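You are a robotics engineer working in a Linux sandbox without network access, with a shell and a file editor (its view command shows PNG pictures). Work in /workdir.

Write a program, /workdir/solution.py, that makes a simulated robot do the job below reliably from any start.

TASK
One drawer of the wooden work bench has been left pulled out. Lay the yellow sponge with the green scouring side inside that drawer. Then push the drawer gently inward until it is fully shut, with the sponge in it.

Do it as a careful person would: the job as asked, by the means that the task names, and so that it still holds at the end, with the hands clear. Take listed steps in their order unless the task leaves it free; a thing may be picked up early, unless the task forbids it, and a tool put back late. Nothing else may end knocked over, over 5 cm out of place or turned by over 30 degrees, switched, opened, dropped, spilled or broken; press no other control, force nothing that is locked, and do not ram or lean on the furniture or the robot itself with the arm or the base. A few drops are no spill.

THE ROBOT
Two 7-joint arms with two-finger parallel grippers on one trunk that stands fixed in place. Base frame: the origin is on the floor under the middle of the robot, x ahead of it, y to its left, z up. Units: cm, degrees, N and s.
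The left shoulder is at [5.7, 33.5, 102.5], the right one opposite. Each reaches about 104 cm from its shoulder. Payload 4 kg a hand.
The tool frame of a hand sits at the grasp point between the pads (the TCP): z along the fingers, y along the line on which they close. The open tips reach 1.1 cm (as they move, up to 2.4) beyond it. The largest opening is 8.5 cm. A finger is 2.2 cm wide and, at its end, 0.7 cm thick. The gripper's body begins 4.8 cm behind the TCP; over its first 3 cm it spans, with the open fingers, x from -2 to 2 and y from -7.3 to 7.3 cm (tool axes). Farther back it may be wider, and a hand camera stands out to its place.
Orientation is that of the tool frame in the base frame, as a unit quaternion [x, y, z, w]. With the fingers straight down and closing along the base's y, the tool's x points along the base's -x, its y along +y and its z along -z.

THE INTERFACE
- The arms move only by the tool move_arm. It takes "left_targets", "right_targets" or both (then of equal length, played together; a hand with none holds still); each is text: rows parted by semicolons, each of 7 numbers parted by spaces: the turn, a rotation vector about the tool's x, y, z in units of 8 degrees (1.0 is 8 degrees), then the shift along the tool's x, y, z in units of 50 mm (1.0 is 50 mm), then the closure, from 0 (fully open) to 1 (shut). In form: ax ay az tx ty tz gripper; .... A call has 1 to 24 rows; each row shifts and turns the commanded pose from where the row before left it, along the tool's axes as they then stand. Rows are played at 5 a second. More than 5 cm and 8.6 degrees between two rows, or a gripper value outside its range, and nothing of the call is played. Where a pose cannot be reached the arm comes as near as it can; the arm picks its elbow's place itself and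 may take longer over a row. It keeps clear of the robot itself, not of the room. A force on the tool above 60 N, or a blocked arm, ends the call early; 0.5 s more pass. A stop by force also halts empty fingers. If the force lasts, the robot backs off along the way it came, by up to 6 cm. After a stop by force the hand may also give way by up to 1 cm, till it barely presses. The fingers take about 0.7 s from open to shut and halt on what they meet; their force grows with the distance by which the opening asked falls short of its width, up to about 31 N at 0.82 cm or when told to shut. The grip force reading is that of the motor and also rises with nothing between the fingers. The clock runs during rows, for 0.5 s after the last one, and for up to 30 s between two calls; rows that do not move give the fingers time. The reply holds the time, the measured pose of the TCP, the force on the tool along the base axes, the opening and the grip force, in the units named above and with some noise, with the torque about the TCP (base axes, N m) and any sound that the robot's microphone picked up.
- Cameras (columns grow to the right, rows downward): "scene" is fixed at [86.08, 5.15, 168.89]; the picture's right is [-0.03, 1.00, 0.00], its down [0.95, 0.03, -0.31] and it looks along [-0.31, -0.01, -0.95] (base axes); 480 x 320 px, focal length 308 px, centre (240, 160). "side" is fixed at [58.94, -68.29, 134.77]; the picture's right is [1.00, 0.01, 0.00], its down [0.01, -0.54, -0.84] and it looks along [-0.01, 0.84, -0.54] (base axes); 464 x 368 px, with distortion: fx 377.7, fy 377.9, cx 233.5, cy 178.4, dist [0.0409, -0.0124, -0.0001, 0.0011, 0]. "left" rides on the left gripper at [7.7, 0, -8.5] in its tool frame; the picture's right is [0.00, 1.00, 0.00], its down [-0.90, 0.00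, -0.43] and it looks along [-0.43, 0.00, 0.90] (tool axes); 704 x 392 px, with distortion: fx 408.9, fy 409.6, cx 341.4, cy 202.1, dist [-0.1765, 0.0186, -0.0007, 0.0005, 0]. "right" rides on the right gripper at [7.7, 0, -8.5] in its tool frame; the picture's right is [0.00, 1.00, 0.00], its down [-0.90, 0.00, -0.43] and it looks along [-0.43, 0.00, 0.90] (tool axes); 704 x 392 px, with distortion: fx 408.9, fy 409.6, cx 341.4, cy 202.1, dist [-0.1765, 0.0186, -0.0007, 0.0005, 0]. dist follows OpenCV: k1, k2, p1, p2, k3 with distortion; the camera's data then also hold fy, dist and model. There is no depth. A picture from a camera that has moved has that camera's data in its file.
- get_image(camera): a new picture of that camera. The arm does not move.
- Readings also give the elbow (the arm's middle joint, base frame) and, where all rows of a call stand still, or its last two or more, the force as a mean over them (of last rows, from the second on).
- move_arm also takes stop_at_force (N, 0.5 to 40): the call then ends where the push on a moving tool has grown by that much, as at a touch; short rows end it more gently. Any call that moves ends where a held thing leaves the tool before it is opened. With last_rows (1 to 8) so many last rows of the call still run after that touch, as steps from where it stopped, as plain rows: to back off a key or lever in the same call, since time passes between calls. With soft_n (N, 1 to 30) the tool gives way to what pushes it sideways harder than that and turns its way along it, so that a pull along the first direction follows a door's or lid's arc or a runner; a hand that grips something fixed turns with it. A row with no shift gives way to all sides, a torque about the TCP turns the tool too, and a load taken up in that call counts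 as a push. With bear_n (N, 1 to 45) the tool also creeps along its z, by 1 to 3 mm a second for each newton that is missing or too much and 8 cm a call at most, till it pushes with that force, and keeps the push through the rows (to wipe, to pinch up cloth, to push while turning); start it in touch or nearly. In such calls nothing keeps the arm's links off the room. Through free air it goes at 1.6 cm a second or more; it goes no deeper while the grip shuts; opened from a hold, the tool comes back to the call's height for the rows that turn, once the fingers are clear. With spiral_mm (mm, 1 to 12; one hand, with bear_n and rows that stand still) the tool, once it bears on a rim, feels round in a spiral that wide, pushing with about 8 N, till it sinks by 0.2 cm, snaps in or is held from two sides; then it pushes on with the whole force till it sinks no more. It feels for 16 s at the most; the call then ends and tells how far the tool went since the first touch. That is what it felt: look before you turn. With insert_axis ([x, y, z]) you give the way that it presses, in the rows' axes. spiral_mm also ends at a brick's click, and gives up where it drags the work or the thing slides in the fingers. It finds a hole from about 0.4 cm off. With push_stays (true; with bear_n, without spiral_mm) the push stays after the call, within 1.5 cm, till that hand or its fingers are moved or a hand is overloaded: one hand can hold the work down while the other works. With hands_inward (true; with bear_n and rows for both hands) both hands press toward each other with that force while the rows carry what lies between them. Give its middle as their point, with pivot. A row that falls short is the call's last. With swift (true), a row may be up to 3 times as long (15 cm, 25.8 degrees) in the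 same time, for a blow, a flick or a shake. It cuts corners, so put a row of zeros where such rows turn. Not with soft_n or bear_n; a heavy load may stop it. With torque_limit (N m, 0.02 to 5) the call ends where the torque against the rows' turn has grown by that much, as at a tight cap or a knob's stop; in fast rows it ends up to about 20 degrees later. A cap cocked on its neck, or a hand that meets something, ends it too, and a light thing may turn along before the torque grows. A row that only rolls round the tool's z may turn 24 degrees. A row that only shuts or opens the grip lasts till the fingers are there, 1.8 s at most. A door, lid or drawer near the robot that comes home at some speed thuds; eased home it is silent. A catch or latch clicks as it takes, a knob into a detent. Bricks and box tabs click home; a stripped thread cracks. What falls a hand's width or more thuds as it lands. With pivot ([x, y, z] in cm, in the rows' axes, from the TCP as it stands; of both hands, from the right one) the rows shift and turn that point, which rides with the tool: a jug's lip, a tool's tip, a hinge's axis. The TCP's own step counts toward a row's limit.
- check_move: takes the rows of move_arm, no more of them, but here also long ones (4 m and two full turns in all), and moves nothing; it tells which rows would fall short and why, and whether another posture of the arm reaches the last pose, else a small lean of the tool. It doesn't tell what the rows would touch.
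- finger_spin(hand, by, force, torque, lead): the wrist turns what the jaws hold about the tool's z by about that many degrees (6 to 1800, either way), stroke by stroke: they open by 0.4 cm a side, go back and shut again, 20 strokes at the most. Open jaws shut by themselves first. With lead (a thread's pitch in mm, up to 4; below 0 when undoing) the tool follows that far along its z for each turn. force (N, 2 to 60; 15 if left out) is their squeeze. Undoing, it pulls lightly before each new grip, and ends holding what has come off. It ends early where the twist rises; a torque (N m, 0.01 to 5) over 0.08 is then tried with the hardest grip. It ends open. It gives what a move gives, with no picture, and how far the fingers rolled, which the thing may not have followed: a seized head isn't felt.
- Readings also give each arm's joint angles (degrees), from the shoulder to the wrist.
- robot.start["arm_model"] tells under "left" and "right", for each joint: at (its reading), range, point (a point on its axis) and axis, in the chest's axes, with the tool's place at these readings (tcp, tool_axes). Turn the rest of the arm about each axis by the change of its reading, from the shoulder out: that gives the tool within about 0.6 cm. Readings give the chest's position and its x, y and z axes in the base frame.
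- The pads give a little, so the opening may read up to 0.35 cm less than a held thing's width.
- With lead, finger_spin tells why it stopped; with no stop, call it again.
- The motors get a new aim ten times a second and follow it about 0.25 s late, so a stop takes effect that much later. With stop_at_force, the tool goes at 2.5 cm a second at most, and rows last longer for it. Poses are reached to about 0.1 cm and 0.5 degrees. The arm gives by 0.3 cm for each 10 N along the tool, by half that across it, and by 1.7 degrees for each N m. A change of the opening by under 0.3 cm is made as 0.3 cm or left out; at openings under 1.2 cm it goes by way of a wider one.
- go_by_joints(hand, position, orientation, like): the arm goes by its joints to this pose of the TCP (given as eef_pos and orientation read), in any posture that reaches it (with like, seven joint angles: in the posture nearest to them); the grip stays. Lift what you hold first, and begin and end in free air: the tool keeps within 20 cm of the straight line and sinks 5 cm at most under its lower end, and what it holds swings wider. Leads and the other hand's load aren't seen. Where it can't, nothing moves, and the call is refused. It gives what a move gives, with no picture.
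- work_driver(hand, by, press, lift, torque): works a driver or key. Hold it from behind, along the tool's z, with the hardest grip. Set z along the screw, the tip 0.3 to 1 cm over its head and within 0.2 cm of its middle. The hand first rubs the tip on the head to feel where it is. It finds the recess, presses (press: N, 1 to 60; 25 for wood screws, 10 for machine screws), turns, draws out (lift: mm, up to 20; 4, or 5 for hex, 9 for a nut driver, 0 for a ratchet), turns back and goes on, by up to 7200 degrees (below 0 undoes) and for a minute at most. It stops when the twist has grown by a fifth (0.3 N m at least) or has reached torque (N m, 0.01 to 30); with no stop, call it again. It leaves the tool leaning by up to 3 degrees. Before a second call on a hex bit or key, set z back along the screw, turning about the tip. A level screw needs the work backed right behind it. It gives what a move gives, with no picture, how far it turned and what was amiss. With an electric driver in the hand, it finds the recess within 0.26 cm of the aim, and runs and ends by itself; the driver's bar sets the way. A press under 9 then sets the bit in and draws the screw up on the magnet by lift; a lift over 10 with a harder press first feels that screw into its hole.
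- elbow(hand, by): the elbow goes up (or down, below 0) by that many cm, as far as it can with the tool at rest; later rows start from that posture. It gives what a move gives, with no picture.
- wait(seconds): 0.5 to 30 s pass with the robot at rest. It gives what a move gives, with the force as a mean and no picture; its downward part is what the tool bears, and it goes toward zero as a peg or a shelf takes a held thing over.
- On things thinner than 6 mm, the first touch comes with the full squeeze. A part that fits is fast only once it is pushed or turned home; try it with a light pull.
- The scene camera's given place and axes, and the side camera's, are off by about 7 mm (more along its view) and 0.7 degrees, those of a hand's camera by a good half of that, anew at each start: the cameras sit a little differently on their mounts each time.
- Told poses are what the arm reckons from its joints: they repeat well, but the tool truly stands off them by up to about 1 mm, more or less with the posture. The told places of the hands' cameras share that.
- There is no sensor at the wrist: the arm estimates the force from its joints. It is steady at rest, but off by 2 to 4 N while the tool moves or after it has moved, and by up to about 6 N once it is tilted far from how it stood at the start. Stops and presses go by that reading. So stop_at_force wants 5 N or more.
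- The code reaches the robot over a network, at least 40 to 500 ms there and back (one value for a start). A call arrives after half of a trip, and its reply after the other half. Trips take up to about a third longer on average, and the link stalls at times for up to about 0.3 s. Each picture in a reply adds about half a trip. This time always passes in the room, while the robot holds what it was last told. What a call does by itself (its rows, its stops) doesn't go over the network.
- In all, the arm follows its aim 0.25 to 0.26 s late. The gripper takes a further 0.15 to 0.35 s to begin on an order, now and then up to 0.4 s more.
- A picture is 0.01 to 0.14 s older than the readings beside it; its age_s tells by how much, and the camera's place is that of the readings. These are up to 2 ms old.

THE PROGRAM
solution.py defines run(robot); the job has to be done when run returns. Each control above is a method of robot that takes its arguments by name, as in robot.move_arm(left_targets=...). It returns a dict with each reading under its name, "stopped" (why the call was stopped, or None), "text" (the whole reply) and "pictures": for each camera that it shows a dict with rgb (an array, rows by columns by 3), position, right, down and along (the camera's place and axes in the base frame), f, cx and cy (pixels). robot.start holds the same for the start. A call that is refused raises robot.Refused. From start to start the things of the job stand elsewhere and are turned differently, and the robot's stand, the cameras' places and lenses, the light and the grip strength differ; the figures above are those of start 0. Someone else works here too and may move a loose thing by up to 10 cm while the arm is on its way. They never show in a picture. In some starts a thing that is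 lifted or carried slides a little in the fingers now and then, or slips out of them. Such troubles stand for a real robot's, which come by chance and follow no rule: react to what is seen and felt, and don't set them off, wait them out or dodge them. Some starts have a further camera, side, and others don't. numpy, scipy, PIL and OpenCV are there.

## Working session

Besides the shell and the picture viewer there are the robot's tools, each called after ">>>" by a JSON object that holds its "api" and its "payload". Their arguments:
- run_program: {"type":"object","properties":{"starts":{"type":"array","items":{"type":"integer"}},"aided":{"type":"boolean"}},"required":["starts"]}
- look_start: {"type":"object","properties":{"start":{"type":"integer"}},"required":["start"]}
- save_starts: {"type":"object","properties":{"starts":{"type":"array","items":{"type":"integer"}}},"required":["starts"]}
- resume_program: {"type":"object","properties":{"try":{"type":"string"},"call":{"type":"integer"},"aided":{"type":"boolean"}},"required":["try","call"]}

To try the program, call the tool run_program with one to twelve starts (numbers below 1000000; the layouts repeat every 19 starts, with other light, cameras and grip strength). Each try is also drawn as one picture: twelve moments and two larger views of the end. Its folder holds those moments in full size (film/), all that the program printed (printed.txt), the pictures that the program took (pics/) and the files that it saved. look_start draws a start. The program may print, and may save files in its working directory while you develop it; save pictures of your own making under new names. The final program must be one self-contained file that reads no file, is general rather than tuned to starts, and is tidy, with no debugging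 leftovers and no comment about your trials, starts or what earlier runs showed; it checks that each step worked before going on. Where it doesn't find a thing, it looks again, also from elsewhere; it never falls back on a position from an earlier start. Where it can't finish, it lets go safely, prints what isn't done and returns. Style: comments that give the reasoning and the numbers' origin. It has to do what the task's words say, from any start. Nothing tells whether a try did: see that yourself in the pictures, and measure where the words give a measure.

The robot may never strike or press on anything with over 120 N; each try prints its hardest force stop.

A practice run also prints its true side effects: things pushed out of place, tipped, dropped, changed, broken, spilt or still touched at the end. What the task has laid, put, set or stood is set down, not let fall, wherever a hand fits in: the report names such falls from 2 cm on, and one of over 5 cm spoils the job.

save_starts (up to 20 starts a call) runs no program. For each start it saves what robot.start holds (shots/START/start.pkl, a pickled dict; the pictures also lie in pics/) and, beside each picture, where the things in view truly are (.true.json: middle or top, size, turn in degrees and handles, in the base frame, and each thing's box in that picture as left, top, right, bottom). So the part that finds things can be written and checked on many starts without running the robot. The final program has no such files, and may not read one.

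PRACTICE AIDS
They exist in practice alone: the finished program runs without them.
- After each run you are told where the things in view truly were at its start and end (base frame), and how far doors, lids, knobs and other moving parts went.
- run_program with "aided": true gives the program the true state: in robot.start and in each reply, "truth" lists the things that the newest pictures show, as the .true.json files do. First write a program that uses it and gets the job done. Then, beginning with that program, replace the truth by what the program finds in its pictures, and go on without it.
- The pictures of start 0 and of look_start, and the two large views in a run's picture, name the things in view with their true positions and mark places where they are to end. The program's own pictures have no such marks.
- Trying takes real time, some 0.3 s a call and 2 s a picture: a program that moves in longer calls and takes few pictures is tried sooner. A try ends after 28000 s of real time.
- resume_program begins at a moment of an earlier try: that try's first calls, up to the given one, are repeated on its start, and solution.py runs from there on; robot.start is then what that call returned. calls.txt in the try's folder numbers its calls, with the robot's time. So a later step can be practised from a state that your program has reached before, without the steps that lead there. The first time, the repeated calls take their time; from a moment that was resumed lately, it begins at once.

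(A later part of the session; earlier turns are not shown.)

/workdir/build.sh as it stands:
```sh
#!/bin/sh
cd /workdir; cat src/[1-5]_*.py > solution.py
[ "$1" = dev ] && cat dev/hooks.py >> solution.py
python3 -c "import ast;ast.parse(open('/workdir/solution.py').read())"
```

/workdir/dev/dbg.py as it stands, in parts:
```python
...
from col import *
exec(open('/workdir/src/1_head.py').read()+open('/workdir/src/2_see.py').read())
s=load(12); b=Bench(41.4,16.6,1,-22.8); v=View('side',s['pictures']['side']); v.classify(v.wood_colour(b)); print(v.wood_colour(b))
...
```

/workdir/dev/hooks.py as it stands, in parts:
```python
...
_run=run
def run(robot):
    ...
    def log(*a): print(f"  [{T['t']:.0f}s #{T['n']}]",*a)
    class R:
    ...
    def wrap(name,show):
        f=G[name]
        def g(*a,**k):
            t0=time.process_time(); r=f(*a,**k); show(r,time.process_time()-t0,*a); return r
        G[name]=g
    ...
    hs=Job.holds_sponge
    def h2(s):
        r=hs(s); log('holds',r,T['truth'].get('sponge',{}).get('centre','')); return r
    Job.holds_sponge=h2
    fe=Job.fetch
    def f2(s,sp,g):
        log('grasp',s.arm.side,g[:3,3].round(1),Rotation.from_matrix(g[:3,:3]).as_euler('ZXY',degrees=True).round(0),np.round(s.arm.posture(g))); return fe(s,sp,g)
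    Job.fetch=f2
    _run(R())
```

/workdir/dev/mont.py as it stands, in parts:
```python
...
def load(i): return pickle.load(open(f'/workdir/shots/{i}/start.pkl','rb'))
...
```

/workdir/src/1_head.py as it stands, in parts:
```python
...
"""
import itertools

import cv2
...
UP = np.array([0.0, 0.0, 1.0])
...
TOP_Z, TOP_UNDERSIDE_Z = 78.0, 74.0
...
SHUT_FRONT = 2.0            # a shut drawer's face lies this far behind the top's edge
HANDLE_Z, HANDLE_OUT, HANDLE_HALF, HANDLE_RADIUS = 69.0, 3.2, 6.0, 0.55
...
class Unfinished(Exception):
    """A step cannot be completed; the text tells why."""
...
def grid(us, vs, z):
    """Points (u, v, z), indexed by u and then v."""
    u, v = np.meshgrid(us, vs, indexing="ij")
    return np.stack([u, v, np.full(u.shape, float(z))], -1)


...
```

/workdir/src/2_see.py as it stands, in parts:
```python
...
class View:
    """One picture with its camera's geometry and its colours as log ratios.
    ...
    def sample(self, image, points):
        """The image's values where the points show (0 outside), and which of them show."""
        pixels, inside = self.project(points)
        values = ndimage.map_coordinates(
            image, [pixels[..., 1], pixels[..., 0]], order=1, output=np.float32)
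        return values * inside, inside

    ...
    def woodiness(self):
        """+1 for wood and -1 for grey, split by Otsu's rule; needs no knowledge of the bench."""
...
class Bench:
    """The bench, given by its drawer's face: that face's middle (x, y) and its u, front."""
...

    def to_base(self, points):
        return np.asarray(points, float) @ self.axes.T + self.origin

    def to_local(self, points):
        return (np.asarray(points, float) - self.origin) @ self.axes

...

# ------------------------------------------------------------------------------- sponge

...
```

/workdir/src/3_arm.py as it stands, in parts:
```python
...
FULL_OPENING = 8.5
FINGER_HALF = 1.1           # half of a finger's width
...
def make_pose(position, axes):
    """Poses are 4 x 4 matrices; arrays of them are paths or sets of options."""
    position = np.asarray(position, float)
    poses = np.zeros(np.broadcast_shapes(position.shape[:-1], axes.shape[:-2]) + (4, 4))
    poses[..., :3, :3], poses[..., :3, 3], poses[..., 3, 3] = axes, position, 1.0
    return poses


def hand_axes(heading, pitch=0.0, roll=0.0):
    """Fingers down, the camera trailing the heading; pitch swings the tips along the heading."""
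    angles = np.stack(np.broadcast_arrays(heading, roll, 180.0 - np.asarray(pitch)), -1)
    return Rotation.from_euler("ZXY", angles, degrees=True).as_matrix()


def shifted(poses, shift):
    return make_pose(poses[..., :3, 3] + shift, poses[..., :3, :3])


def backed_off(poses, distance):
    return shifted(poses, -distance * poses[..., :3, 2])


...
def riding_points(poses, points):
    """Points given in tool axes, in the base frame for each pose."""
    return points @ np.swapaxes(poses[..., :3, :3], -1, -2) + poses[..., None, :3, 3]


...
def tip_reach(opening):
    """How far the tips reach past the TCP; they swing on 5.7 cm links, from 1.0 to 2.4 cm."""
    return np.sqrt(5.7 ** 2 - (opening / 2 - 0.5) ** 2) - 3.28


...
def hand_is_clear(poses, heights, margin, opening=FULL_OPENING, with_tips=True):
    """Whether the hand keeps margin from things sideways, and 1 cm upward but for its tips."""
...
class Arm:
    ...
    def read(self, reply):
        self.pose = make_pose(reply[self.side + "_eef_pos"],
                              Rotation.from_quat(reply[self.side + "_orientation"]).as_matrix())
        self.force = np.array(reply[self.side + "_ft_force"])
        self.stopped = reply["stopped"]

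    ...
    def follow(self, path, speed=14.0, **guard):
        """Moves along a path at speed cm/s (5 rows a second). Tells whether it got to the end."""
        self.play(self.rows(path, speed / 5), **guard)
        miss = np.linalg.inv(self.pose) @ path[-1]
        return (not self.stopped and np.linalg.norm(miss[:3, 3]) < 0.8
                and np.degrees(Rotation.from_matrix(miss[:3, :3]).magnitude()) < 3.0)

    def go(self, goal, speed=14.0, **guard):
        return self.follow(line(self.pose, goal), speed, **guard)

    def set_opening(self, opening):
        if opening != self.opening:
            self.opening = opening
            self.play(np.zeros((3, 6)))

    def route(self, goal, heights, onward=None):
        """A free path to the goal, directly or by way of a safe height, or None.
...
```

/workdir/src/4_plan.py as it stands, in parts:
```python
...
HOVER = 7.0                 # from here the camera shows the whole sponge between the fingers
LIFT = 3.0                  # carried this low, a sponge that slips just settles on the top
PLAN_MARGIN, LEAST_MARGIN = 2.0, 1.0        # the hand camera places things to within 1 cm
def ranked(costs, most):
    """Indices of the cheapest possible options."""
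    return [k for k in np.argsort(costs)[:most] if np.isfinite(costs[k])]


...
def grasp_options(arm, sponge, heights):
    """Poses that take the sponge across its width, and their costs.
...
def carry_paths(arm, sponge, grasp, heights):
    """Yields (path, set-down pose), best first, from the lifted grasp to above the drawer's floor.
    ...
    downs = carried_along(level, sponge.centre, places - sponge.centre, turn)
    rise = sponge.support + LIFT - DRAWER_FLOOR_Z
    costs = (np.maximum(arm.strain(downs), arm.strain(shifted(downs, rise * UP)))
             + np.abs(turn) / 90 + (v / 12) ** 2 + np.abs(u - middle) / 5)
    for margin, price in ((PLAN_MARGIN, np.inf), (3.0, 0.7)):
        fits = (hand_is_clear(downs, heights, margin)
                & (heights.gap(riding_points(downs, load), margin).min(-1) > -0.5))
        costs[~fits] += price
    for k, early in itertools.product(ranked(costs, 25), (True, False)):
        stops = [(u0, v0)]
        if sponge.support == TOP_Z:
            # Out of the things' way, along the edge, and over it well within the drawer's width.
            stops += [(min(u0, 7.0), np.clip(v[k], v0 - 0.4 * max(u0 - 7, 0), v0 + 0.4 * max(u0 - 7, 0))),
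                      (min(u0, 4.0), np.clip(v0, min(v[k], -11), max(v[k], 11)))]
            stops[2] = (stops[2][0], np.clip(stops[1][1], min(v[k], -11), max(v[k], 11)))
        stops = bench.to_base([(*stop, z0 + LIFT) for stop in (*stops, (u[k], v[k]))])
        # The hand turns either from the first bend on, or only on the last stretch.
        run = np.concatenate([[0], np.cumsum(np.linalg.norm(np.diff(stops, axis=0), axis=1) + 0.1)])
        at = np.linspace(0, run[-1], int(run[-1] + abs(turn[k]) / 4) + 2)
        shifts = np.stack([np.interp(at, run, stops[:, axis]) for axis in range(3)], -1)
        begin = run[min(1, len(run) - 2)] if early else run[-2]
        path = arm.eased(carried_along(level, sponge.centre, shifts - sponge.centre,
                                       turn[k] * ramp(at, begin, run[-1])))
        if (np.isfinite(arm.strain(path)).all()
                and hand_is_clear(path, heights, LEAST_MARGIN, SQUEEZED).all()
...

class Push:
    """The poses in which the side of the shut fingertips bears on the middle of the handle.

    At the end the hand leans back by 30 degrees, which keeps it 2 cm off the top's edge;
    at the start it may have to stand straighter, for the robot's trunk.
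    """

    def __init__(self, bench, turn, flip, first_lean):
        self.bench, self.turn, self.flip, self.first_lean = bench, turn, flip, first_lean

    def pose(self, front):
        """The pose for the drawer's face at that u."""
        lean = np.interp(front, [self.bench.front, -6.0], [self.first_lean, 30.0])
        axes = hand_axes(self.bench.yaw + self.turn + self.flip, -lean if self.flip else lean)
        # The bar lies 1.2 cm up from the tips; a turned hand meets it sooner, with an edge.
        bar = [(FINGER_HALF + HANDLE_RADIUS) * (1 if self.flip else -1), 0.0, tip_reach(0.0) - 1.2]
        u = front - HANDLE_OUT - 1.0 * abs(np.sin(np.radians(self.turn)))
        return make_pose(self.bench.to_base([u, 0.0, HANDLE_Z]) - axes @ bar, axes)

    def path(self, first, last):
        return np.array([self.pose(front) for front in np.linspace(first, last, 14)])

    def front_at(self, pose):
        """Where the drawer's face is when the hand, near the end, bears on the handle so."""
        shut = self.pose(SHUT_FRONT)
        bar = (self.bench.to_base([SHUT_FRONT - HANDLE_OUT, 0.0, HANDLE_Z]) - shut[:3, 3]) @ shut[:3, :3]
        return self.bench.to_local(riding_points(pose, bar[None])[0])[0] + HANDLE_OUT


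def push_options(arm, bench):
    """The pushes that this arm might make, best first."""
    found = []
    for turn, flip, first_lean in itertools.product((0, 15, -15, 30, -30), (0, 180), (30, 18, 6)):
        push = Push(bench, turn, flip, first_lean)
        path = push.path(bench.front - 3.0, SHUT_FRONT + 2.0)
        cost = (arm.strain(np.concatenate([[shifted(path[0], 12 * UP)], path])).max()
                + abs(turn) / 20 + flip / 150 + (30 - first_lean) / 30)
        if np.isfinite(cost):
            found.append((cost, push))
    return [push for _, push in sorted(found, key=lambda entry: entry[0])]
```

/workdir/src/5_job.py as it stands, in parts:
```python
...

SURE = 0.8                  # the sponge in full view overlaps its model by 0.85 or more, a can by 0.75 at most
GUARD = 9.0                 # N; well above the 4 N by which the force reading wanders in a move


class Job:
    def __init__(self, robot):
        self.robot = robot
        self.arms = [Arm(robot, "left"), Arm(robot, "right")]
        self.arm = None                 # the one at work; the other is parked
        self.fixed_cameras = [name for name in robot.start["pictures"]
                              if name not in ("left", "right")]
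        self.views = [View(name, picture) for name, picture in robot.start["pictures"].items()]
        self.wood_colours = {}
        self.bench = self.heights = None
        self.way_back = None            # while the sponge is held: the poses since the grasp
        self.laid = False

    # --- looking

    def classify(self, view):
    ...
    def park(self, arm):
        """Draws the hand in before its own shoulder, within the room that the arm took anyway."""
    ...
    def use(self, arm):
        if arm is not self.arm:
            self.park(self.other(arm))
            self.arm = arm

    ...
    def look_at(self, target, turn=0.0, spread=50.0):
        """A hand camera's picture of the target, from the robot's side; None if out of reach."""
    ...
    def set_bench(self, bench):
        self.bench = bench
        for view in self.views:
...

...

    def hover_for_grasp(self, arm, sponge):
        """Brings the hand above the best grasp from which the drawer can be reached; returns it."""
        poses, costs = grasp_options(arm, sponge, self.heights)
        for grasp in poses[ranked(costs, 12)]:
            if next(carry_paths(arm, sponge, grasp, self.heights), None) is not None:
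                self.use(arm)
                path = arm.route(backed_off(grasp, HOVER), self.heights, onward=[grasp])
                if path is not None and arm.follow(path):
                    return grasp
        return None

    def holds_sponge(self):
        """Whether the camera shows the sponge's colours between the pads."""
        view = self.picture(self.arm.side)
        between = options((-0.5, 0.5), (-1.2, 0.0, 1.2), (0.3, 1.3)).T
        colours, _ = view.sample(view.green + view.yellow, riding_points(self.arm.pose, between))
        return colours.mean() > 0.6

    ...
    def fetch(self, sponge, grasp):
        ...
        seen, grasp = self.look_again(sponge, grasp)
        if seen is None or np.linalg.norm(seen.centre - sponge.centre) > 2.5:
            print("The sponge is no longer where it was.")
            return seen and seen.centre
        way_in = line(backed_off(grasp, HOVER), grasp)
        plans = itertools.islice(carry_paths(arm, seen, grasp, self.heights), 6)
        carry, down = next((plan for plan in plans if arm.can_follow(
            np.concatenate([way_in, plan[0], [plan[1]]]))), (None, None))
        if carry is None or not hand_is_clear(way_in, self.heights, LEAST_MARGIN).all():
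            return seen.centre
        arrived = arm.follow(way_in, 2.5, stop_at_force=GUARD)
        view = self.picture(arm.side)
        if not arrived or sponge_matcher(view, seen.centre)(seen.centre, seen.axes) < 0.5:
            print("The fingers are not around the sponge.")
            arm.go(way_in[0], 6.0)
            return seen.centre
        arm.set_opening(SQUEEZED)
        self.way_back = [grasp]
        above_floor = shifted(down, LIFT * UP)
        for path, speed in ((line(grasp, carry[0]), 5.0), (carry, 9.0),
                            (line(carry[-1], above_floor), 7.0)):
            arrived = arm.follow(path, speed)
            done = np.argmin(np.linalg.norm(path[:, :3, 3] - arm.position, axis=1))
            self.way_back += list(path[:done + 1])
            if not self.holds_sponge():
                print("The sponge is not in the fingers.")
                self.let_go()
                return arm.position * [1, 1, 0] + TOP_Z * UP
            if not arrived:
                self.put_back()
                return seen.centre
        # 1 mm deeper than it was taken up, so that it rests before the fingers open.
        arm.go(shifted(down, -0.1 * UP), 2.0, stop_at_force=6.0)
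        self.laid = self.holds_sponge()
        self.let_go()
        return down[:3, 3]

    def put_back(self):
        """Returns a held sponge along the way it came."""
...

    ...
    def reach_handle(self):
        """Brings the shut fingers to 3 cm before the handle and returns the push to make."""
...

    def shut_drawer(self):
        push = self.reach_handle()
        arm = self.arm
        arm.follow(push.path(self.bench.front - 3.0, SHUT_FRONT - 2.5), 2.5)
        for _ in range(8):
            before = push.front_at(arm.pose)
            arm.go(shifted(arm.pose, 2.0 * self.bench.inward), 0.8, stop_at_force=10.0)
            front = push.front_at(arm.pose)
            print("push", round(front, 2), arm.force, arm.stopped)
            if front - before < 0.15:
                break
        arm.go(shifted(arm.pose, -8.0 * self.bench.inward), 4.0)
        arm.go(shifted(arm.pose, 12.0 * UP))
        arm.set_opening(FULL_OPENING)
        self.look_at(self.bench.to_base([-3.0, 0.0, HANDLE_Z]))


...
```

View /workdir/runs/007_start13/film.png

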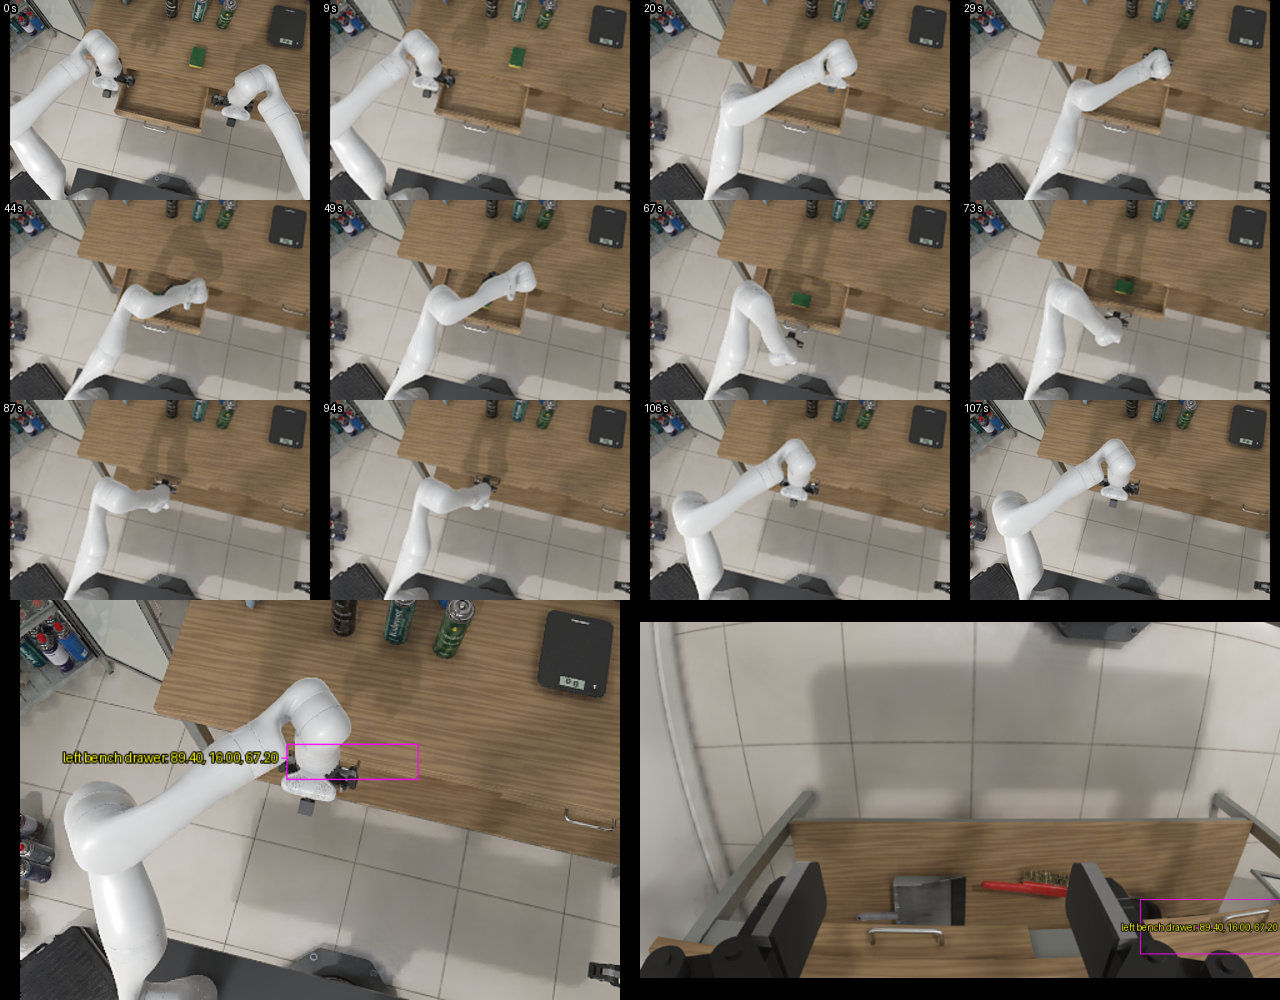

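View /workdir/runs/007_start13/pics/064_left.png

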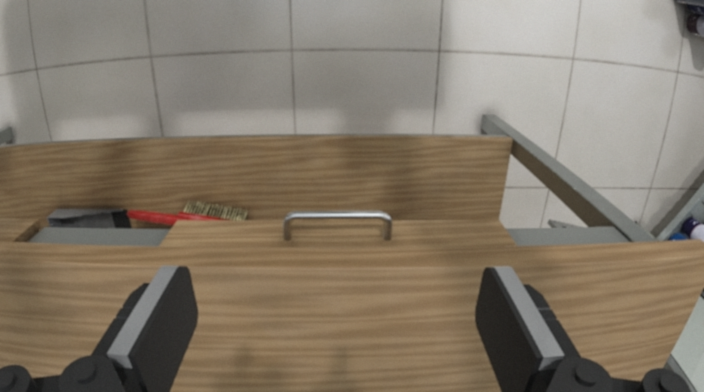

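View /workdir/runs/007_start13/pics/006_left.png

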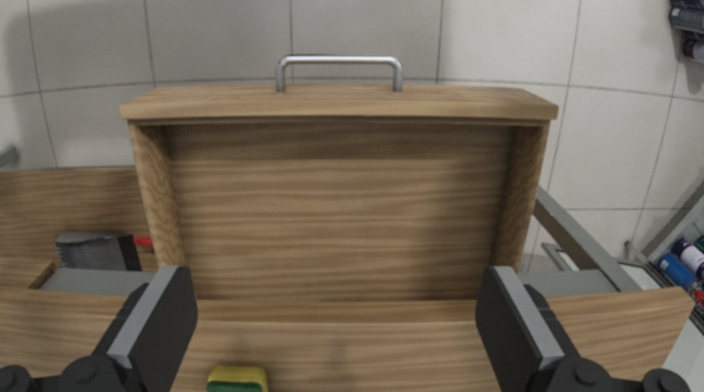

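```bash
cd /workdir && cat runs/007_start13/calls.txt | cut -c1-160 | tail -30; ls runs/007_start13/film; cat dev/mont.py
```

```text
21 38.2 s get_image
22 40.8 s move_arm
23 41.0 s get_image
24 43.7 s move_arm
25 43.9 s get_image
26 45.9 s move_arm
27 48.8 s move_arm
28 49.0 s check_move
29 52.9 s move_arm
30 53.1 s get_image
31 56.4 s check_move
32 59.0 s move_arm
33 61.4 s move_arm
34 66.9 s move_arm
35 67.8 s move_arm
36 73.5 s move_arm
37 79.0 s move_arm
38 80.4 s move_arm
39 83.7 s move_arm
40 87.0 s move_arm
41 89.6 s move_arm
42 91.7 s move_arm
43 93.8 s move_arm
44 95.7 s move_arm
45 98.8 s move_arm
46 100.6 s move_arm
47 102.9 s move_arm
48 103.1 s check_move
49 106.5 s move_arm
50 106.6 s get_image
00_0s.png
01_9s.png
02_20s.png
03_29s.png
04_44s.png
05_49s.png
06_67s.png
07_73s.png
08_87s.png
09_94s.png
10_106s.png
11_107s.png
import pickle,cv2,numpy as np,sys
def load(i): return pickle.load(open(f'/workdir/shots/{i}/start.pkl','rb'))
def mont(ims,cols,size,labels=None):
    W,H=size; rows=(len(ims)+cols-1)//cols
    out=np.zeros((rows*H,cols*W,3),np.uint8)
    for k,im in enumerate(ims):
        s=min(W/im.shape[1],H/im.shape[0])
        r=cv2.resize(im,(int(im.shape[1]*s),int(im.shape[0]*s)),interpolation=cv2.INTER_AREA if s<1 else cv2.INTER_CUBIC).copy()
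        if labels: cv2.putText(r,str(labels[k]),(4,16),0,0.55,(255,0,255),2)
        out[k//cols*H:k//cols*H+r.shape[0],k%cols*W:k%cols*W+r.shape[1]]=r
    return out
def save(n,im): cv2.imwrite(n,im[...,::-1])
if __name__=='__main__':
    S=[load(i) for i in range(19)]
    for i,s in enumerate(S):
        p=s['pictures']
        print(i,s['left_eef_pos'],s['right_eef_pos'],s['chest position'],s['left_orientation'],s['right_orientation'])
        for c in ('scene','side','left'):
            print('    ',c,p[c]['rgb'].shape,p[c]['position'],np.round(p[c]['along'],2),p[c]['f'],p[c].get('dist'),p[c].get('model'))
    save('dev/m_scene_a.png',mont([s['pictures']['scene']['rgb'] for s in S[:9]],3,(520,380),list(range(9))))
    save('dev/m_scene_b.png',mont([s['pictures']['scene']['rgb'] for s in S[9:]],4,(480,360),list(range(9,19))))
    save('dev/m_side.png',mont([s['pictures']['side']['rgb'] for s in S],5,(380,300),list(range(19))))
```

```bash
cd /workdir && python3 - <<'EOF'
import re
p='src/4_plan.py'; s=open(p).read()

old=s[s.index('    for k, early in itertools.product(ranked(costs, 25)'):s.index('        # The hand turns either from the first bend on')]
new='''    for k, early in itertools.product(ranked(costs, 25), (True, False)):
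        stops = [(u0, v0)]
        if sponge.support == TOP_Z:
            # Out from among the things, along the edge, and over it 9 cm or more inside the walls.
            drift = 0.4 * max(u0 - 7.0, 0.0)
            v1 = np.clip(v[k], v0 - drift, v0 + drift)
            stops += [(min(u0, 7.0), v1), (min(u0, 4.0), np.clip(v1, -11.0, 11.0))]
        stops = bench.to_base([(*stop, z0 + LIFT) for stop in (*stops, (u[k], v[k]))])
'''
s=s.replace(old,new)

old=s[s.index('class Push:'):s.index('def push_options')]
new='''class Push:
    """The poses in which the side of the shut fingertips bears on the middle of the handle.

    At the end the hand leans back by 30 degrees, which keeps it 2 cm off the top's edge;
    at the start it may have to stand straighter, for the robot's trunk.
    """

    def __init__(self, bench, turn, flip, first_lean):
        self.bench, self.turn, self.flip, self.first_lean = bench, turn, flip, first_lean
        # The bar's axis, in tool axes: against the fingers' side, 1.2 cm up from the tips.
        self.bar = np.array([(FINGER_HALF + HANDLE_RADIUS) * (1 if flip else -1), 0.0,
                             tip_reach(0.0) - 1.2])
        # Turned, the pair of fingers meets the bar sooner, with an edge 1 cm off its middle.
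        self.before_face = HANDLE_OUT + abs(np.sin(np.radians(turn)))

    def pose(self, front):
        """The pose for the drawer's face at that u."""
        lean = np.interp(front, [self.bench.front, max(-6.0, self.bench.front + 1)],
                         [self.first_lean, 30.0])
        axes = hand_axes(self.bench.yaw + self.turn + self.flip, -lean if self.flip else lean)
        bar = self.bench.to_base([front - self.before_face, 0.0, HANDLE_Z])
        return make_pose(bar - axes @ self.bar, axes)

    def path(self, first, last):
        return np.array([self.pose(front) for front in np.linspace(first, last, 14)])

    def front_at(self, pose):
        """The u of the drawer's face when the hand bears on the handle in that pose.

        The arm sags under the load, so the bar may lie further up the fingers.
        """
        bar, along = riding_points(pose, self.bar[None])[0], pose[:3, 2]
        bar += along * (HANDLE_Z - bar[2]) / along[2]
        return self.bench.to_local(bar)[0] + self.before_face


'''
s=s.replace(old,new)
open(p,'w').write(s)
EOF
cat > dev/t_handle.py <<'EOF'
import sys,json,cv2,numpy as np
sys.path.insert(0,'/workdir')
import importlib.util
src=''.join(open(f'/workdir/src/{n}').read() for n in ('1_head.py','2_see.py'))
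exec(src)
def pic(path):
    d=json.load(open(path+'.json')); d['rgb']=cv2.imread(path+'.png')[...,::-1]; return d
d=pic('runs/007_start13/pics/064_left'); print({k:v for k,v in d.items() if k!='rgb'})
v=View('left',d); b=Bench(45.6,16.3,-0.2,-23.1)
fronts=np.arange(-8,5,0.25)
pts=b.to_base(grid(fronts-HANDLE_OUT,np.arange(-4,4.1,0.5),HANDLE_Z))
im=v.woodiness()
on,a,c=(v.sample(im,pts+s*b.inward)[0].mean(1) for s in (0,-1.2,1.2))
for f,x in zip(fronts,np.minimum(a,c)-on): print(f,round(float(x),2))
EOF
python3 dev/t_handle.py | tr '\n' ';'
```

```text
{'position': [45.48, 16.36, 111.34], 'right': [0.0066, 1.0, -0.0025], 'down': [0.9024, -0.0048, 0.4308], 'along': [0.4308, -0.0051, -0.9024], 'f': 408.9, 'cx': 341.4, 'cy': 202.1, 'fy': 409.6, 'dist': [-0.1765, 0.0186, -0.0007, 0.0005, 0], 'model': 'radial', 'age_s': 0.029};-8.0 -0.04;-7.75 -0.85;-7.5 -1.93;-7.25 -2.0;-7.0 -2.0;-6.75 -1.9;-6.5 -0.89;-6.25 -0.03;-6.0 0.0;-5.75 0.0;-5.5 0.0;-5.25 0.0;-5.0 0.0;-4.75 0.0;-4.5 0.0;-4.25 0.0;-4.0 0.0;-3.75 0.0;-3.5 0.0;-3.25 0.0;-3.0 0.0;-2.75 0.0;-2.5 0.0;-2.25 0.0;-2.0 0.0;-1.75 0.0;-1.5 0.0;-1.25 0.0;-1.0 0.0;-0.75 0.0;-0.5 0.0;-0.25 -0.0;0.0 -0.98;0.25 -1.98;0.5 -2.0;0.75 -2.0;1.0 -0.96;1.25 1.27;1.5 2.0;1.75 2.0;2.0 1.98;2.25 0.42;2.5 -1.56;2.75 -2.0;3.0 -2.0;3.25 -1.9;3.5 -0.4;3.75 0.0;4.0 0.0;4.25 0.0;4.5 0.0;4.75 0.0;
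```

```bash
cd /workdir && python3 - <<'EOF'
p='src/2_see.py'; s=open(p).read()
marker='# ------------------------------------------------------------------------------- sponge'
new='''def front_by_handle(view, bench):
    """The u of a nearly shut drawer's face, from its steel bar before the wooden shelf, or None."""
    fronts = np.arange(-8.0, 5.0, 0.2)
    bars = bench.to_base(grid(fronts - HANDLE_OUT, np.arange(-4.0, 4.1, 0.5), HANDLE_Z))
    wood = view.woodiness()
    before, on, behind = (view.sample(wood, bars + aside * bench.inward)[0].mean(1)
                          for aside in (-1.2, 0.0, 1.2))
    contrast = np.minimum(before, behind) - on
    return fronts[contrast > 0.8 * contrast.max()].mean() if contrast.max() > 0.5 else None


'''
s=s.replace(marker,new+marker)
open(p,'w').write(s)

p='src/5_job.py'; s=open(p).read()
s=s.replace('''SURE = 0.8                  # the sponge in full view overlaps its model by 0.85 or more, a can by 0.75 at most
GUARD = 9.0                 # N; well above the 4 N by which the force reading wanders in a move
''','''SURE = 0.8                  # overlap with the model: 0.85 and up for the sponge, 0.77 for a green can
GUARD = 9.0                 # well above the 4 N by which the force reading wanders in a move
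HARDEST_PUSH = 40.0         # the most that a drawer takes
PLACE_DOUBT = 1.2           # how far a picture may misplace the drawer's face
''')
s=s.replace('''        self.laid = False

    # --- looking
''','''        self.laid = False               # the sponge was set down in the drawer, not dropped
        self.failed = []                # poses at the sponge that came to nothing

    # --- looking
''')
old=s[s.index('    def hover_for_grasp'):s.index('    def holds_sponge')]
new='''    def untried(self, pose):
        return all(np.linalg.norm(pose[:3, 3] - old[:3, 3]) > 1.0
                   or np.abs(pose[:3, :3] - old[:3, :3]).max() > np.radians(4) for old in self.failed)

    def hover_for_grasp(self, arm, sponge):
        """Brings the hand above the best grasp from which the drawer can be reached; returns it."""
        poses, costs = grasp_options(arm, sponge, self.heights)
        for grasp in filter(self.untried, poses[ranked(costs, 12)]):
            if next(carry_paths(arm, sponge, grasp, self.heights), None) is not None:
                self.use(arm)
                path = arm.route(backed_off(grasp, HOVER), self.heights, onward=[grasp])
                if path is not None and arm.follow(path):
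                    return grasp
        return None

'''
s=s.replace(old,new)
s=s.replace('''        if carry is None or not hand_is_clear(way_in, self.heights, LEAST_MARGIN).all():
            return seen.centre
''','''        if carry is None or not hand_is_clear(way_in, self.heights, LEAST_MARGIN).all():
            self.failed.append(grasp)
            return seen.centre
''')
s=s.replace('''            print("The fingers are not around the sponge.")
''','''            print("The fingers are not around the sponge.")
            self.failed.append(grasp)
''')
s=s.replace('''            if not arrived:
                self.put_back()
''','''            if not arrived:
                print("The arm could not keep to its way.")
                self.failed.append(grasp)
                self.put_back()
''')
old=s[s.index('    def shut_drawer'):]
new='''    def bear(self, push, goal, speed, force):
        """Pushes the drawer's face toward the u goal, with that force at most. Returns its u."""
        arm = self.arm
        load = -arm.force @ self.bench.inward
        # Each path starts from the measured pose, which takes the arm's sag out again.
        arm.follow(push.path(push.front_at(arm.pose), goal), speed,
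                   stop_at_force=float(np.clip(force - load, GUARD, HARDEST_PUSH)))
        return push.front_at(arm.pose)

    def push_home(self, push):
        """Runs the drawer in at 2.5 cm/s, and eases it over the last 2.5 cm up to its stop."""
        arm, front = self.arm, push.front_at(self.arm.pose)
        while front < SHUT_FRONT - 4.0:
            last, front = front, self.bear(push, min(front + 8.0, SHUT_FRONT - 2.5), 2.5, HARDEST_PUSH)
            if front < last + 0.5:
                raise Unfinished(f"the drawer sticks {SHUT_FRONT - front:.0f} cm before its end")
        # It is home when a second, firmer push than its runners need gains nothing.
        drag = max(-arm.force @ self.bench.inward, 0.0)
        for extra in (9.0, 13.0, 18.0, 25.0):
            last, front = front, self.bear(push, SHUT_FRONT + 2.0, 0.8, drag + extra)
            if arm.stopped and front < last + 0.2 and abs(front - SHUT_FRONT) < PLACE_DOUBT:
                return
        raise Unfinished("the drawer's stop was not felt where a shut drawer has it")

    def leave_handle(self):
        arm = self.arm
        room = self.bench.to_local(arm.position)[0] - self.bench.front
        arm.go(shifted(arm.pose, -np.clip(room, 2.0, 8.0) * self.bench.inward), 4.0)
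        arm.go(shifted(arm.pose, 12.0 * UP))
        arm.set_opening(FULL_OPENING)

    def front_in_picture(self):
        for turn in (0.0, 25.0, -25.0):
            view = self.look_at(self.bench.to_base([-3.0, 0.0, HANDLE_Z]), turn, spread=24.0)
            front = front_by_handle(view, self.bench) if view else None
            if front is not None:
                return front
        raise Unfinished("the drawer was pushed to its stop, but is not seen to be shut")

    def shut_drawer(self):
        for _ in range(3):
            push = self.reach_handle()
            try:
                self.push_home(push)
            finally:
                self.leave_handle()
            front = self.front_in_picture()
            if front > SHUT_FRONT - PLACE_DOUBT:
                print("The drawer is shut.")
                return
            self.set_bench(self.bench.with_front(front))
        raise Unfinished("the drawer does not stay shut")

    def withdraw(self):
        """Sets down what is held and takes the hand up, away from everything."""
        if self.way_back:
            self.put_back()
        if self.arm is not None:
            self.park(self.arm)


def run(robot):
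    job = Job(robot)
    steps = {"find the drawer": job.find_drawer, "lay the sponge in it": job.lay_sponge,
             "shut the drawer": job.shut_drawer}
    for number, step in enumerate(steps.values()):
        try:
            step()
        except (Unfinished, robot.Refused) as reason:
            print(f"Not done: {', '.join(list(steps)[number:])} ({reason}).")
            with contextlib.suppress(robot.Refused):
                job.withdraw()
            return
'''
s=s.replace(old,new)
open(p,'w').write(s)

p='src/1_head.py'; s=open(p).read()
s=s.replace('import itertools\n','import contextlib\nimport itertools\n')
open(p,'w').write(s)
p='src/2_see.py'; s=open(p).read()
s=s.replace('''    def to_base(self, points):
''','''    def with_front(self, front):
        return Bench(*self.to_base([front, 0.0, 0.0])[:2], self.yaw, front)

    def to_base(self, points):
''',1)
open(p,'w').write(s)

p='dev/hooks.py'; s=open(p).read()
s=s.replace("    _run(R())","""    be=Job.bear
    def b2(s,*a):
        r=be(s,*a); log('bear',[round(float(x),1) for x in a[1:]],'->',round(r,2)); return r
    Job.bear=b2
    wrap('front_by_handle',lambda r,dt,v,b: log('handle',r))
    _run(R())""")
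open(p,'w').write(s)
EOF
./build.sh dev
```

```text
(no output)
```

>>> {"api": "run_program", "payload": {"starts": [0,7,8], "aided": true}}

```text
start 0: the program ran to its end; ended at 133 s after 62 calls; force stops 0; side effects: none; picture: runs/008_start0/film.png
truly, at the start (base frame, cm): sponge middle [89.8, -5.6, 79.6]; inside of the left bench drawer top [63.0, 1.0, 65.7], turned 0.0 degrees; left bench drawer middle [64.4, 1.0, 67.2], slid to 25.0 (shut 0.0, open 32.0)
truly, at the end (base frame, cm): sponge middle [85.5, 2.0, 67.3]; left bench drawer middle [89.4, 1.0, 67.2], slid to -0.0 (shut 0.0, open 32.0)
truly, parts that move: left bench drawer slides from 0 (shut) to 320 (open) mm: 250 at the start, -0 to 250 on the way, -0 at the end
 38, -40, 64, 23, 86, 124] F [-0.3, -0.6, -0.5] w 8.52 0.0 
  [82s #43] sponges right [(0.91, [60.1, 2.2, 67.3], 10, 'green up'), (0.91, [60.1, 2.3, 67.3], 10, 'green up')] 1.2s [60.5, 2.0, 67.3]
  [82s #43] sponges right [(0.91, [60.1, 2.2, 67.3], 10, 'green up'), (0.91, [60.1, 2.3, 67.3], 10, 'green up')] 1.3s [60.5, 2.0, 67.3]
The sponge lies in the drawer.
  [88s #45] r [37.47, 1.81, 81.3] q [66, 36, 2, 119, 68, 27, 54] F [0.4, -2.7, 0.1] w 8.52 0.1 
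  [90s #46] r [37.47, 1.86, 81.3] q [66, 36, 2, 119, 68, 28, 54] F [-0.2, -0.2, -0.6] w 0.0 25.4 
  [96s #47] r [37.57, 1.77, 69.71] q [72, 53, 10, 119, 101, 20, 14] F [1.4, -0.9, -0.3] w 0.0 25.3 
  [96s #48] r [37.63, 1.78, 69.2] q [72, 54, 10, 118, 102, 20, 12] F [2.1, 0.3, -0.4] w 0.0 24.6 
  [101s #49] r [44.8, 1.85, 68.85] q [66, 56, 15, 111, 98, 12, 25] F [-11.7, -1.4, 1.2] w 0.0 21.2 
  [101s #49] bear [-18.0, 2.5, 40.0] -> -19.02
  [105s #50] r [52.41, 1.83, 68.83] q [56, 58, 12, 102, 83, 12, 48] F [-9.8, -0.2, -5.2] w 0.0 21.0 
  [105s #50] bear [-11.0, 2.5, 40.0] -> -11.42
  [109s #51] r [60.13, 1.8, 68.92] q [42, 60, 1, 90, 71, 19, 72] F [-12.2, -1.2, -5.2] w 0.0 21.0 
  [109s #51] bear [-3.4, 2.5, 40.0] -> -3.65
  [111s #52] r [62.99, 1.81, 68.97] q [38, 62, -3, 85, 68, 23, 79] F [-10.2, -1.1, -4.4] w 0.0 21.0 
  [111s #52] bear [-0.5, 2.5, 40.0] -> -0.75
  [113s #53] r [62.94, 1.83, 69.09] q [38, 62, -3, 85, 68, 23, 80] F [-1.3, -0.7, 0.9] w 0.0 25.3 stopped in row 4 (right hand): the force on the tool changed by as much as was asked; the 
  [113s #53] bear [4.0, 0.8, 19.2] -> -0.74
  [118s #54] r [65.65, 2.05, 68.75] q [34, 64, -7, 79, 65, 26, 87] F [-10.9, -2.3, 0.4] w 0.0 21.1 
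  [120s #55] r [66.27, 2.11, 68.47] q [33, 65, -8, 77, 64, 27, 89] F [-18.6, -3.4, -0.5] w 0.0 21.0 
  [120s #55] bear [4.0, 0.8, 23.2] -> 2.24
  [122s #56] r [66.24, 2.06, 68.5] q [33, 65, -8, 78, 64, 26, 89] F [1.0, -0.6, 0.5] w 0.0 25.2 stopped in row 6 (right hand): the force on the tool changed by as much as was asked; the 
  [122s #56] bear [4.0, 0.8, 28.2] -> 2.22
  [125s #57] r [58.32, 2.04, 68.48] q [45, 60, 2, 92, 73, 18, 68] F [1.1, -2.3, 0.0] w 0.0 24.8 
  [127s #58] r [58.28, 2.02, 80.44] q [36, 48, -11, 92, 60, 32, 88] F [1.0, 1.0, 0.6] w 0.0 25.3 
  [130s #59] r [58.32, 2.03, 80.48] q [36, 48, -11, 92, 60, 32, 88] F [1.0, 1.0, 0.4] w 8.52 0.0 
  [132s #61] r [53.26, 1.86, 102.94] q [22, 44, -36, 50, 24, 92, 130] F [0.5, 0.9, -3.0] w 8.52 0.1 
  [132s #62] handle 1.7000000000000086
The drawer is shut.

start 7: the program ran to its end; ended at 128 s after 60 calls; force stops 0; side effects: none; picture: runs/008_start7/film.png
truly, at the start (base frame, cm): sponge middle [65.4, -54.4, 79.6]; inside of the left bench drawer top [48.8, -26.2, 65.7], turned -45.0 degrees; left bench drawer middle [49.8, -27.1, 67.2], slid to 25.0 (shut 0.0, open 32.0); valve cap middle [72.9, -59.6, 97.0], turned -140.0 degrees; gas can with the fir tree middle [62.9, -68.2, 87.5], turned -137.0 degrees; gas can with the chequered stripes middle [72.9, -59.6, 87.5], turned -140.0 degrees; valve cap middle [73.6, -77.3, 97.0], turned -102.0 degrees; valve cap middle [81.9, -49.2, 97.0], turned -150.0 degrees; gas can with the burner ring middle [73.6, -77.3, 87.5], turned -102.0 degrees; gas can with the hills middle [81.9, -49.2, 87.5], turned -150.0 degrees; gas can with the pot middle [82.4, -69.0, 87.5], turned -154.0 degrees; valve cap middle [90.2, -59.8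, 97.0], turned -160.0 degrees
truly, at the end (base frame, cm): sponge middle [64.4, -40.5, 67.3]; left bench drawer middle [67.4, -44.8, 67.2], slid to -0.0 (shut 0.0, open 32.0)
truly, parts that move: left bench drawer slides from 0 (shut) to 320 (open) mm: 250 at the start, -0 to 250 on the way, -0 at the end
, 68.47] q [14, 50, 1, 111, -2, 18, 91] F [0.7, -1.1, 1.2] w 8.51 0.0 
  [82s #40] r [46.92, -22.87, 85.94] q [15, 29, 2, 107, -1, 45, 90] F [-0.9, 0.9, 0.1] w 8.51 0.0 
  [84s #42] r [37.56, -13.63, 103.06] q [23, 10, -10, 98, 2, 71, 102] F [1.0, -0.1, -0.6] w 8.51 0.0 
  [84s #43] sponges right [(0.91, [46.9, -22.8, 67.3], 102, 'green up'), (0.91, [46.9, -22.8, 67.3], 102, 'green up')] 0.4s [46.8, -22.8, 67.3]
  [84s #43] sponges right [(0.91, [46.9, -22.8, 67.3], 102, 'green up'), (0.91, [46.9, -22.8, 67.3], 102, 'green up')] 0.4s [46.8, -22.8, 67.3]
The sponge lies in the drawer.
  [88s #45] r [31.66, -7.99, 81.08] q [66, 37, -3, 117, 42, 47, 32] F [-0.3, -0.3, 0.8] w 8.51 0.0 
  [90s #46] r [31.68, -7.99, 81.1] q [66, 37, -3, 117, 42, 47, 32] F [-0.5, -0.7, 1.0] w 0.0 16.2 
  [95s #47] r [31.65, -7.94, 69.83] q [71, 53, 5, 118, 50, 31, 20] F [0.2, -0.2, 1.8] w 0.0 16.2 
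  [96s #48] r [31.65, -7.9, 69.3] q [71, 54, 5, 118, 50, 31, 19] F [0.6, 0.4, 1.1] w 0.0 16.0 
  [100s #49] r [36.78, -12.97, 68.98] q [67, 54, 14, 122, 60, 20, 18] F [-9.9, 8.8, 0.9] w 0.0 10.6 
  [100s #49] bear [-18.2, 2.5, 40.0] -> -19.15
  [104s #50] r [42.23, -18.43, 68.99] q [61, 56, 22, 123, 70, 12, 18] F [-9.5, 9.7, -7.2] w 0.0 10.2 
  [104s #50] bear [-11.2, 2.5, 40.0] -> -11.43
  [108s #51] r [47.8, -23.91, 69.22] q [56, 58, 32, 122, 78, 3, 19] F [-9.3, 10.4, -12.4] w 0.0 10.7 
  [108s #51] bear [-3.4, 2.5, 40.0] -> -3.48
  [110s #52] r [49.85, -26.0, 69.25] q [53, 59, 35, 120, 80, -1, 20] F [-9.9, 9.7, -12.7] w 0.0 10.1 
  [110s #52] bear [-0.5, 2.5, 40.0] -> -0.54
  [114s #53] r [51.44, -27.63, 69.26] q [55, 63, 43, 120, 78, -9, 23] F [-1.1, 2.1, -0.2] w 0.0 16.3 stopped in row 18 (right hand): the force on the tool changed by as much as was asked; the
  [114s #53] bear [4.0, 0.8, 22.9] -> 1.75
  [118s #54] r [52.07, -27.55, 68.62] q [53, 63, 42, 119, 79, -9, 24] F [-0.2, 0.3, 1.9] w 0.0 16.3 stopped in row 16 (right hand): the force on the tool changed by as much as was asked; the
  [118s #54] bear [4.0, 0.8, 26.9] -> 1.76
  [121s #55] r [46.32, -21.97, 68.63] q [59, 59, 33, 123, 76, 1, 19] F [0.7, 0.1, 2.4] w 0.0 15.9 
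  [123s #56] r [46.27, -22.04, 80.69] q [40, 35, 7, 122, 58, 29, 49] F [1.0, 0.6, 0.2] w 0.0 16.3 
  [125s #57] r [46.27, -22.04, 80.68] q [40, 35, 7, 122, 58, 29, 49] F [0.9, 0.6, 0.4] w 8.51 0.0 
  [128s #59] r [43.01, -18.98, 103.0] q [6, 14, -19, 94, 5, 73, 110] F [-1.6, -0.1, 0.1] w 8.51 0.0 
  [128s #60] handle 1.7000000000000086
The drawer is shut.

start 8: the program ran to its end; ended at 120 s after 67 calls; force stops 0; side effects: none; picture: runs/008_start8/film.png
truly, at the start (base frame, cm): sponge middle [81.5, -28.5, 79.6]; inside of the left bench drawer top [63.0, 11.0, 65.7], turned 0.0 degrees; left bench drawer middle [64.4, 11.0, 67.2], slid to 25.0 (shut 0.0, open 32.0)
truly, at the end (base frame, cm): sponge middle [84.2, 11.5, 67.3]; left bench drawer middle [89.4, 11.0, 67.2], slid to 0.0 (shut 0.0, open 32.0)
truly, parts that move: left bench drawer slides from 0 (shut) to 320 (open) mm: 250 at the start, -0 to 250 on the way, 0 at the end; kitchen scale tare button slides from 0 (shut) to 2 (open) mm: -0 at the start, -0 to -0 on the way, -0 at the end; right bench drawer slides from 0 (shut) to 320 (open) mm: 0 at the start, 0 to 0 on the way, 0 at the end
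04, 11.14, 86.02] q [31, 50, -20, 71, 28, 44, -29] F [-1.2, 1.0, -3.5] w 8.47 0.1 
  [72s #48] r [47.34, 11.2, 101.72] q [29, 51, -55, 48, 40, 94, 102] F [1.5, 1.3, -1.7] w 8.47 0.0 
  [73s #49] r [46.35, 11.18, 102.91] q [30, 51, -56, 46, 41, 97, 113] F [0.9, 1.8, -3.2] w 8.47 0.1 
  [73s #50] sponges right [(0.91, [59.4, 11.3, 67.3], 31, 'green up'), (0.91, [59.3, 11.2, 67.3], 32, 'green up')] 1.5s [59.2, 11.5, 67.3]
  [73s #50] sponges right [(0.91, [59.4, 11.3, 67.3], 31, 'green up'), (0.91, [59.3, 11.2, 67.3], 32, 'green up')] 1.5s [59.2, 11.5, 67.3]
The sponge lies in the drawer.
  [79s #52] r [37.91, 11.34, 81.2] q [46, 50, -37, 100, 75, 58, 54] F [-1.3, 0.6, -1.6] w 8.47 0.1 
  [81s #53] r [37.98, 11.38, 81.26] q [46, 50, -38, 99, 75, 58, 54] F [-1.7, 0.9, -1.3] w 0.0 28.7 
  [87s #54] r [38.08, 11.26, 69.73] q [50, 62, -31, 100, 89, 53, 40] F [-1.4, 2.5, -2.2] w 0.0 28.7 
  [88s #55] r [38.03, 11.3, 69.18] q [50, 63, -30, 100, 89, 52, 39] F [-3.2, 2.8, -1.9] w 0.0 29.2 
  [92s #56] r [45.5, 11.32, 69.01] q [44, 64, -29, 92, 88, 49, 51] F [-8.8, 0.8, -1.8] w 0.0 25.1 
  [92s #56] bear [-18.1, 2.5, 40.0] -> -18.69
  [96s #57] r [53.17, 11.31, 69.0] q [38, 67, -29, 84, 86, 47, 63] F [-9.5, 2.8, -3.7] w 0.0 25.9 
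  [96s #57] bear [-10.7, 2.5, 40.0] -> -11.02
  [100s #58] r [60.94, 11.22, 69.1] q [34, 70, -30, 72, 80, 46, 78] F [-8.2, 4.1, -3.9] w 0.0 26.0 
  [100s #58] bear [-3.0, 2.5, 40.0] -> -3.2
  [102s #59] r [63.5, 11.17, 69.2] q [32, 73, -32, 67, 80, 48, 84] F [-8.6, 2.8, -4.4] w 0.0 26.1 
  [102s #59] bear [-0.5, 2.5, 40.0] -> -0.58
  [107s #60] r [65.92, 11.16, 69.19] q [31, 74, -32, 62, 78, 48, 88] F [-3.1, 0.9, -1.8] w 0.0 29.1 stopped in row 19 (right hand): the force on the tool changed by as much as was asked; the
  [107s #60] bear [4.0, 0.8, 17.6] -> 1.84
  [110s #61] r [66.36, 11.54, 68.49] q [31, 76, -33, 59, 76, 48, 91] F [-2.8, -0.4, -2.1] w 0.0 28.7 stopped in row 14 (right hand): the force on the tool changed by as much as was asked; the
  [110s #61] bear [4.0, 0.8, 21.6] -> 1.87
  [113s #62] r [58.43, 11.5, 68.45] q [35, 70, -29, 75, 81, 46, 74] F [0.3, 1.4, -1.6] w 0.0 29.0 
  [115s #63] r [58.39, 11.47, 80.44] q [32, 59, -36, 75, 72, 54, 85] F [0.9, 1.1, -2.3] w 0.0 29.0 
  [117s #64] r [58.39, 11.59, 80.43] q [32, 59, -36, 75, 72, 54, 86] F [1.2, 1.0, -3.3] w 8.47 0.0 
  [120s #66] r [47.67, 11.24, 103.07] q [30, 47, -52, 52, 43, 90, 111] F [1.2, 1.8, -1.6] w 8.47 0.0 
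  [120s #67] handle 1.800000000000009
The drawer is shut.
```

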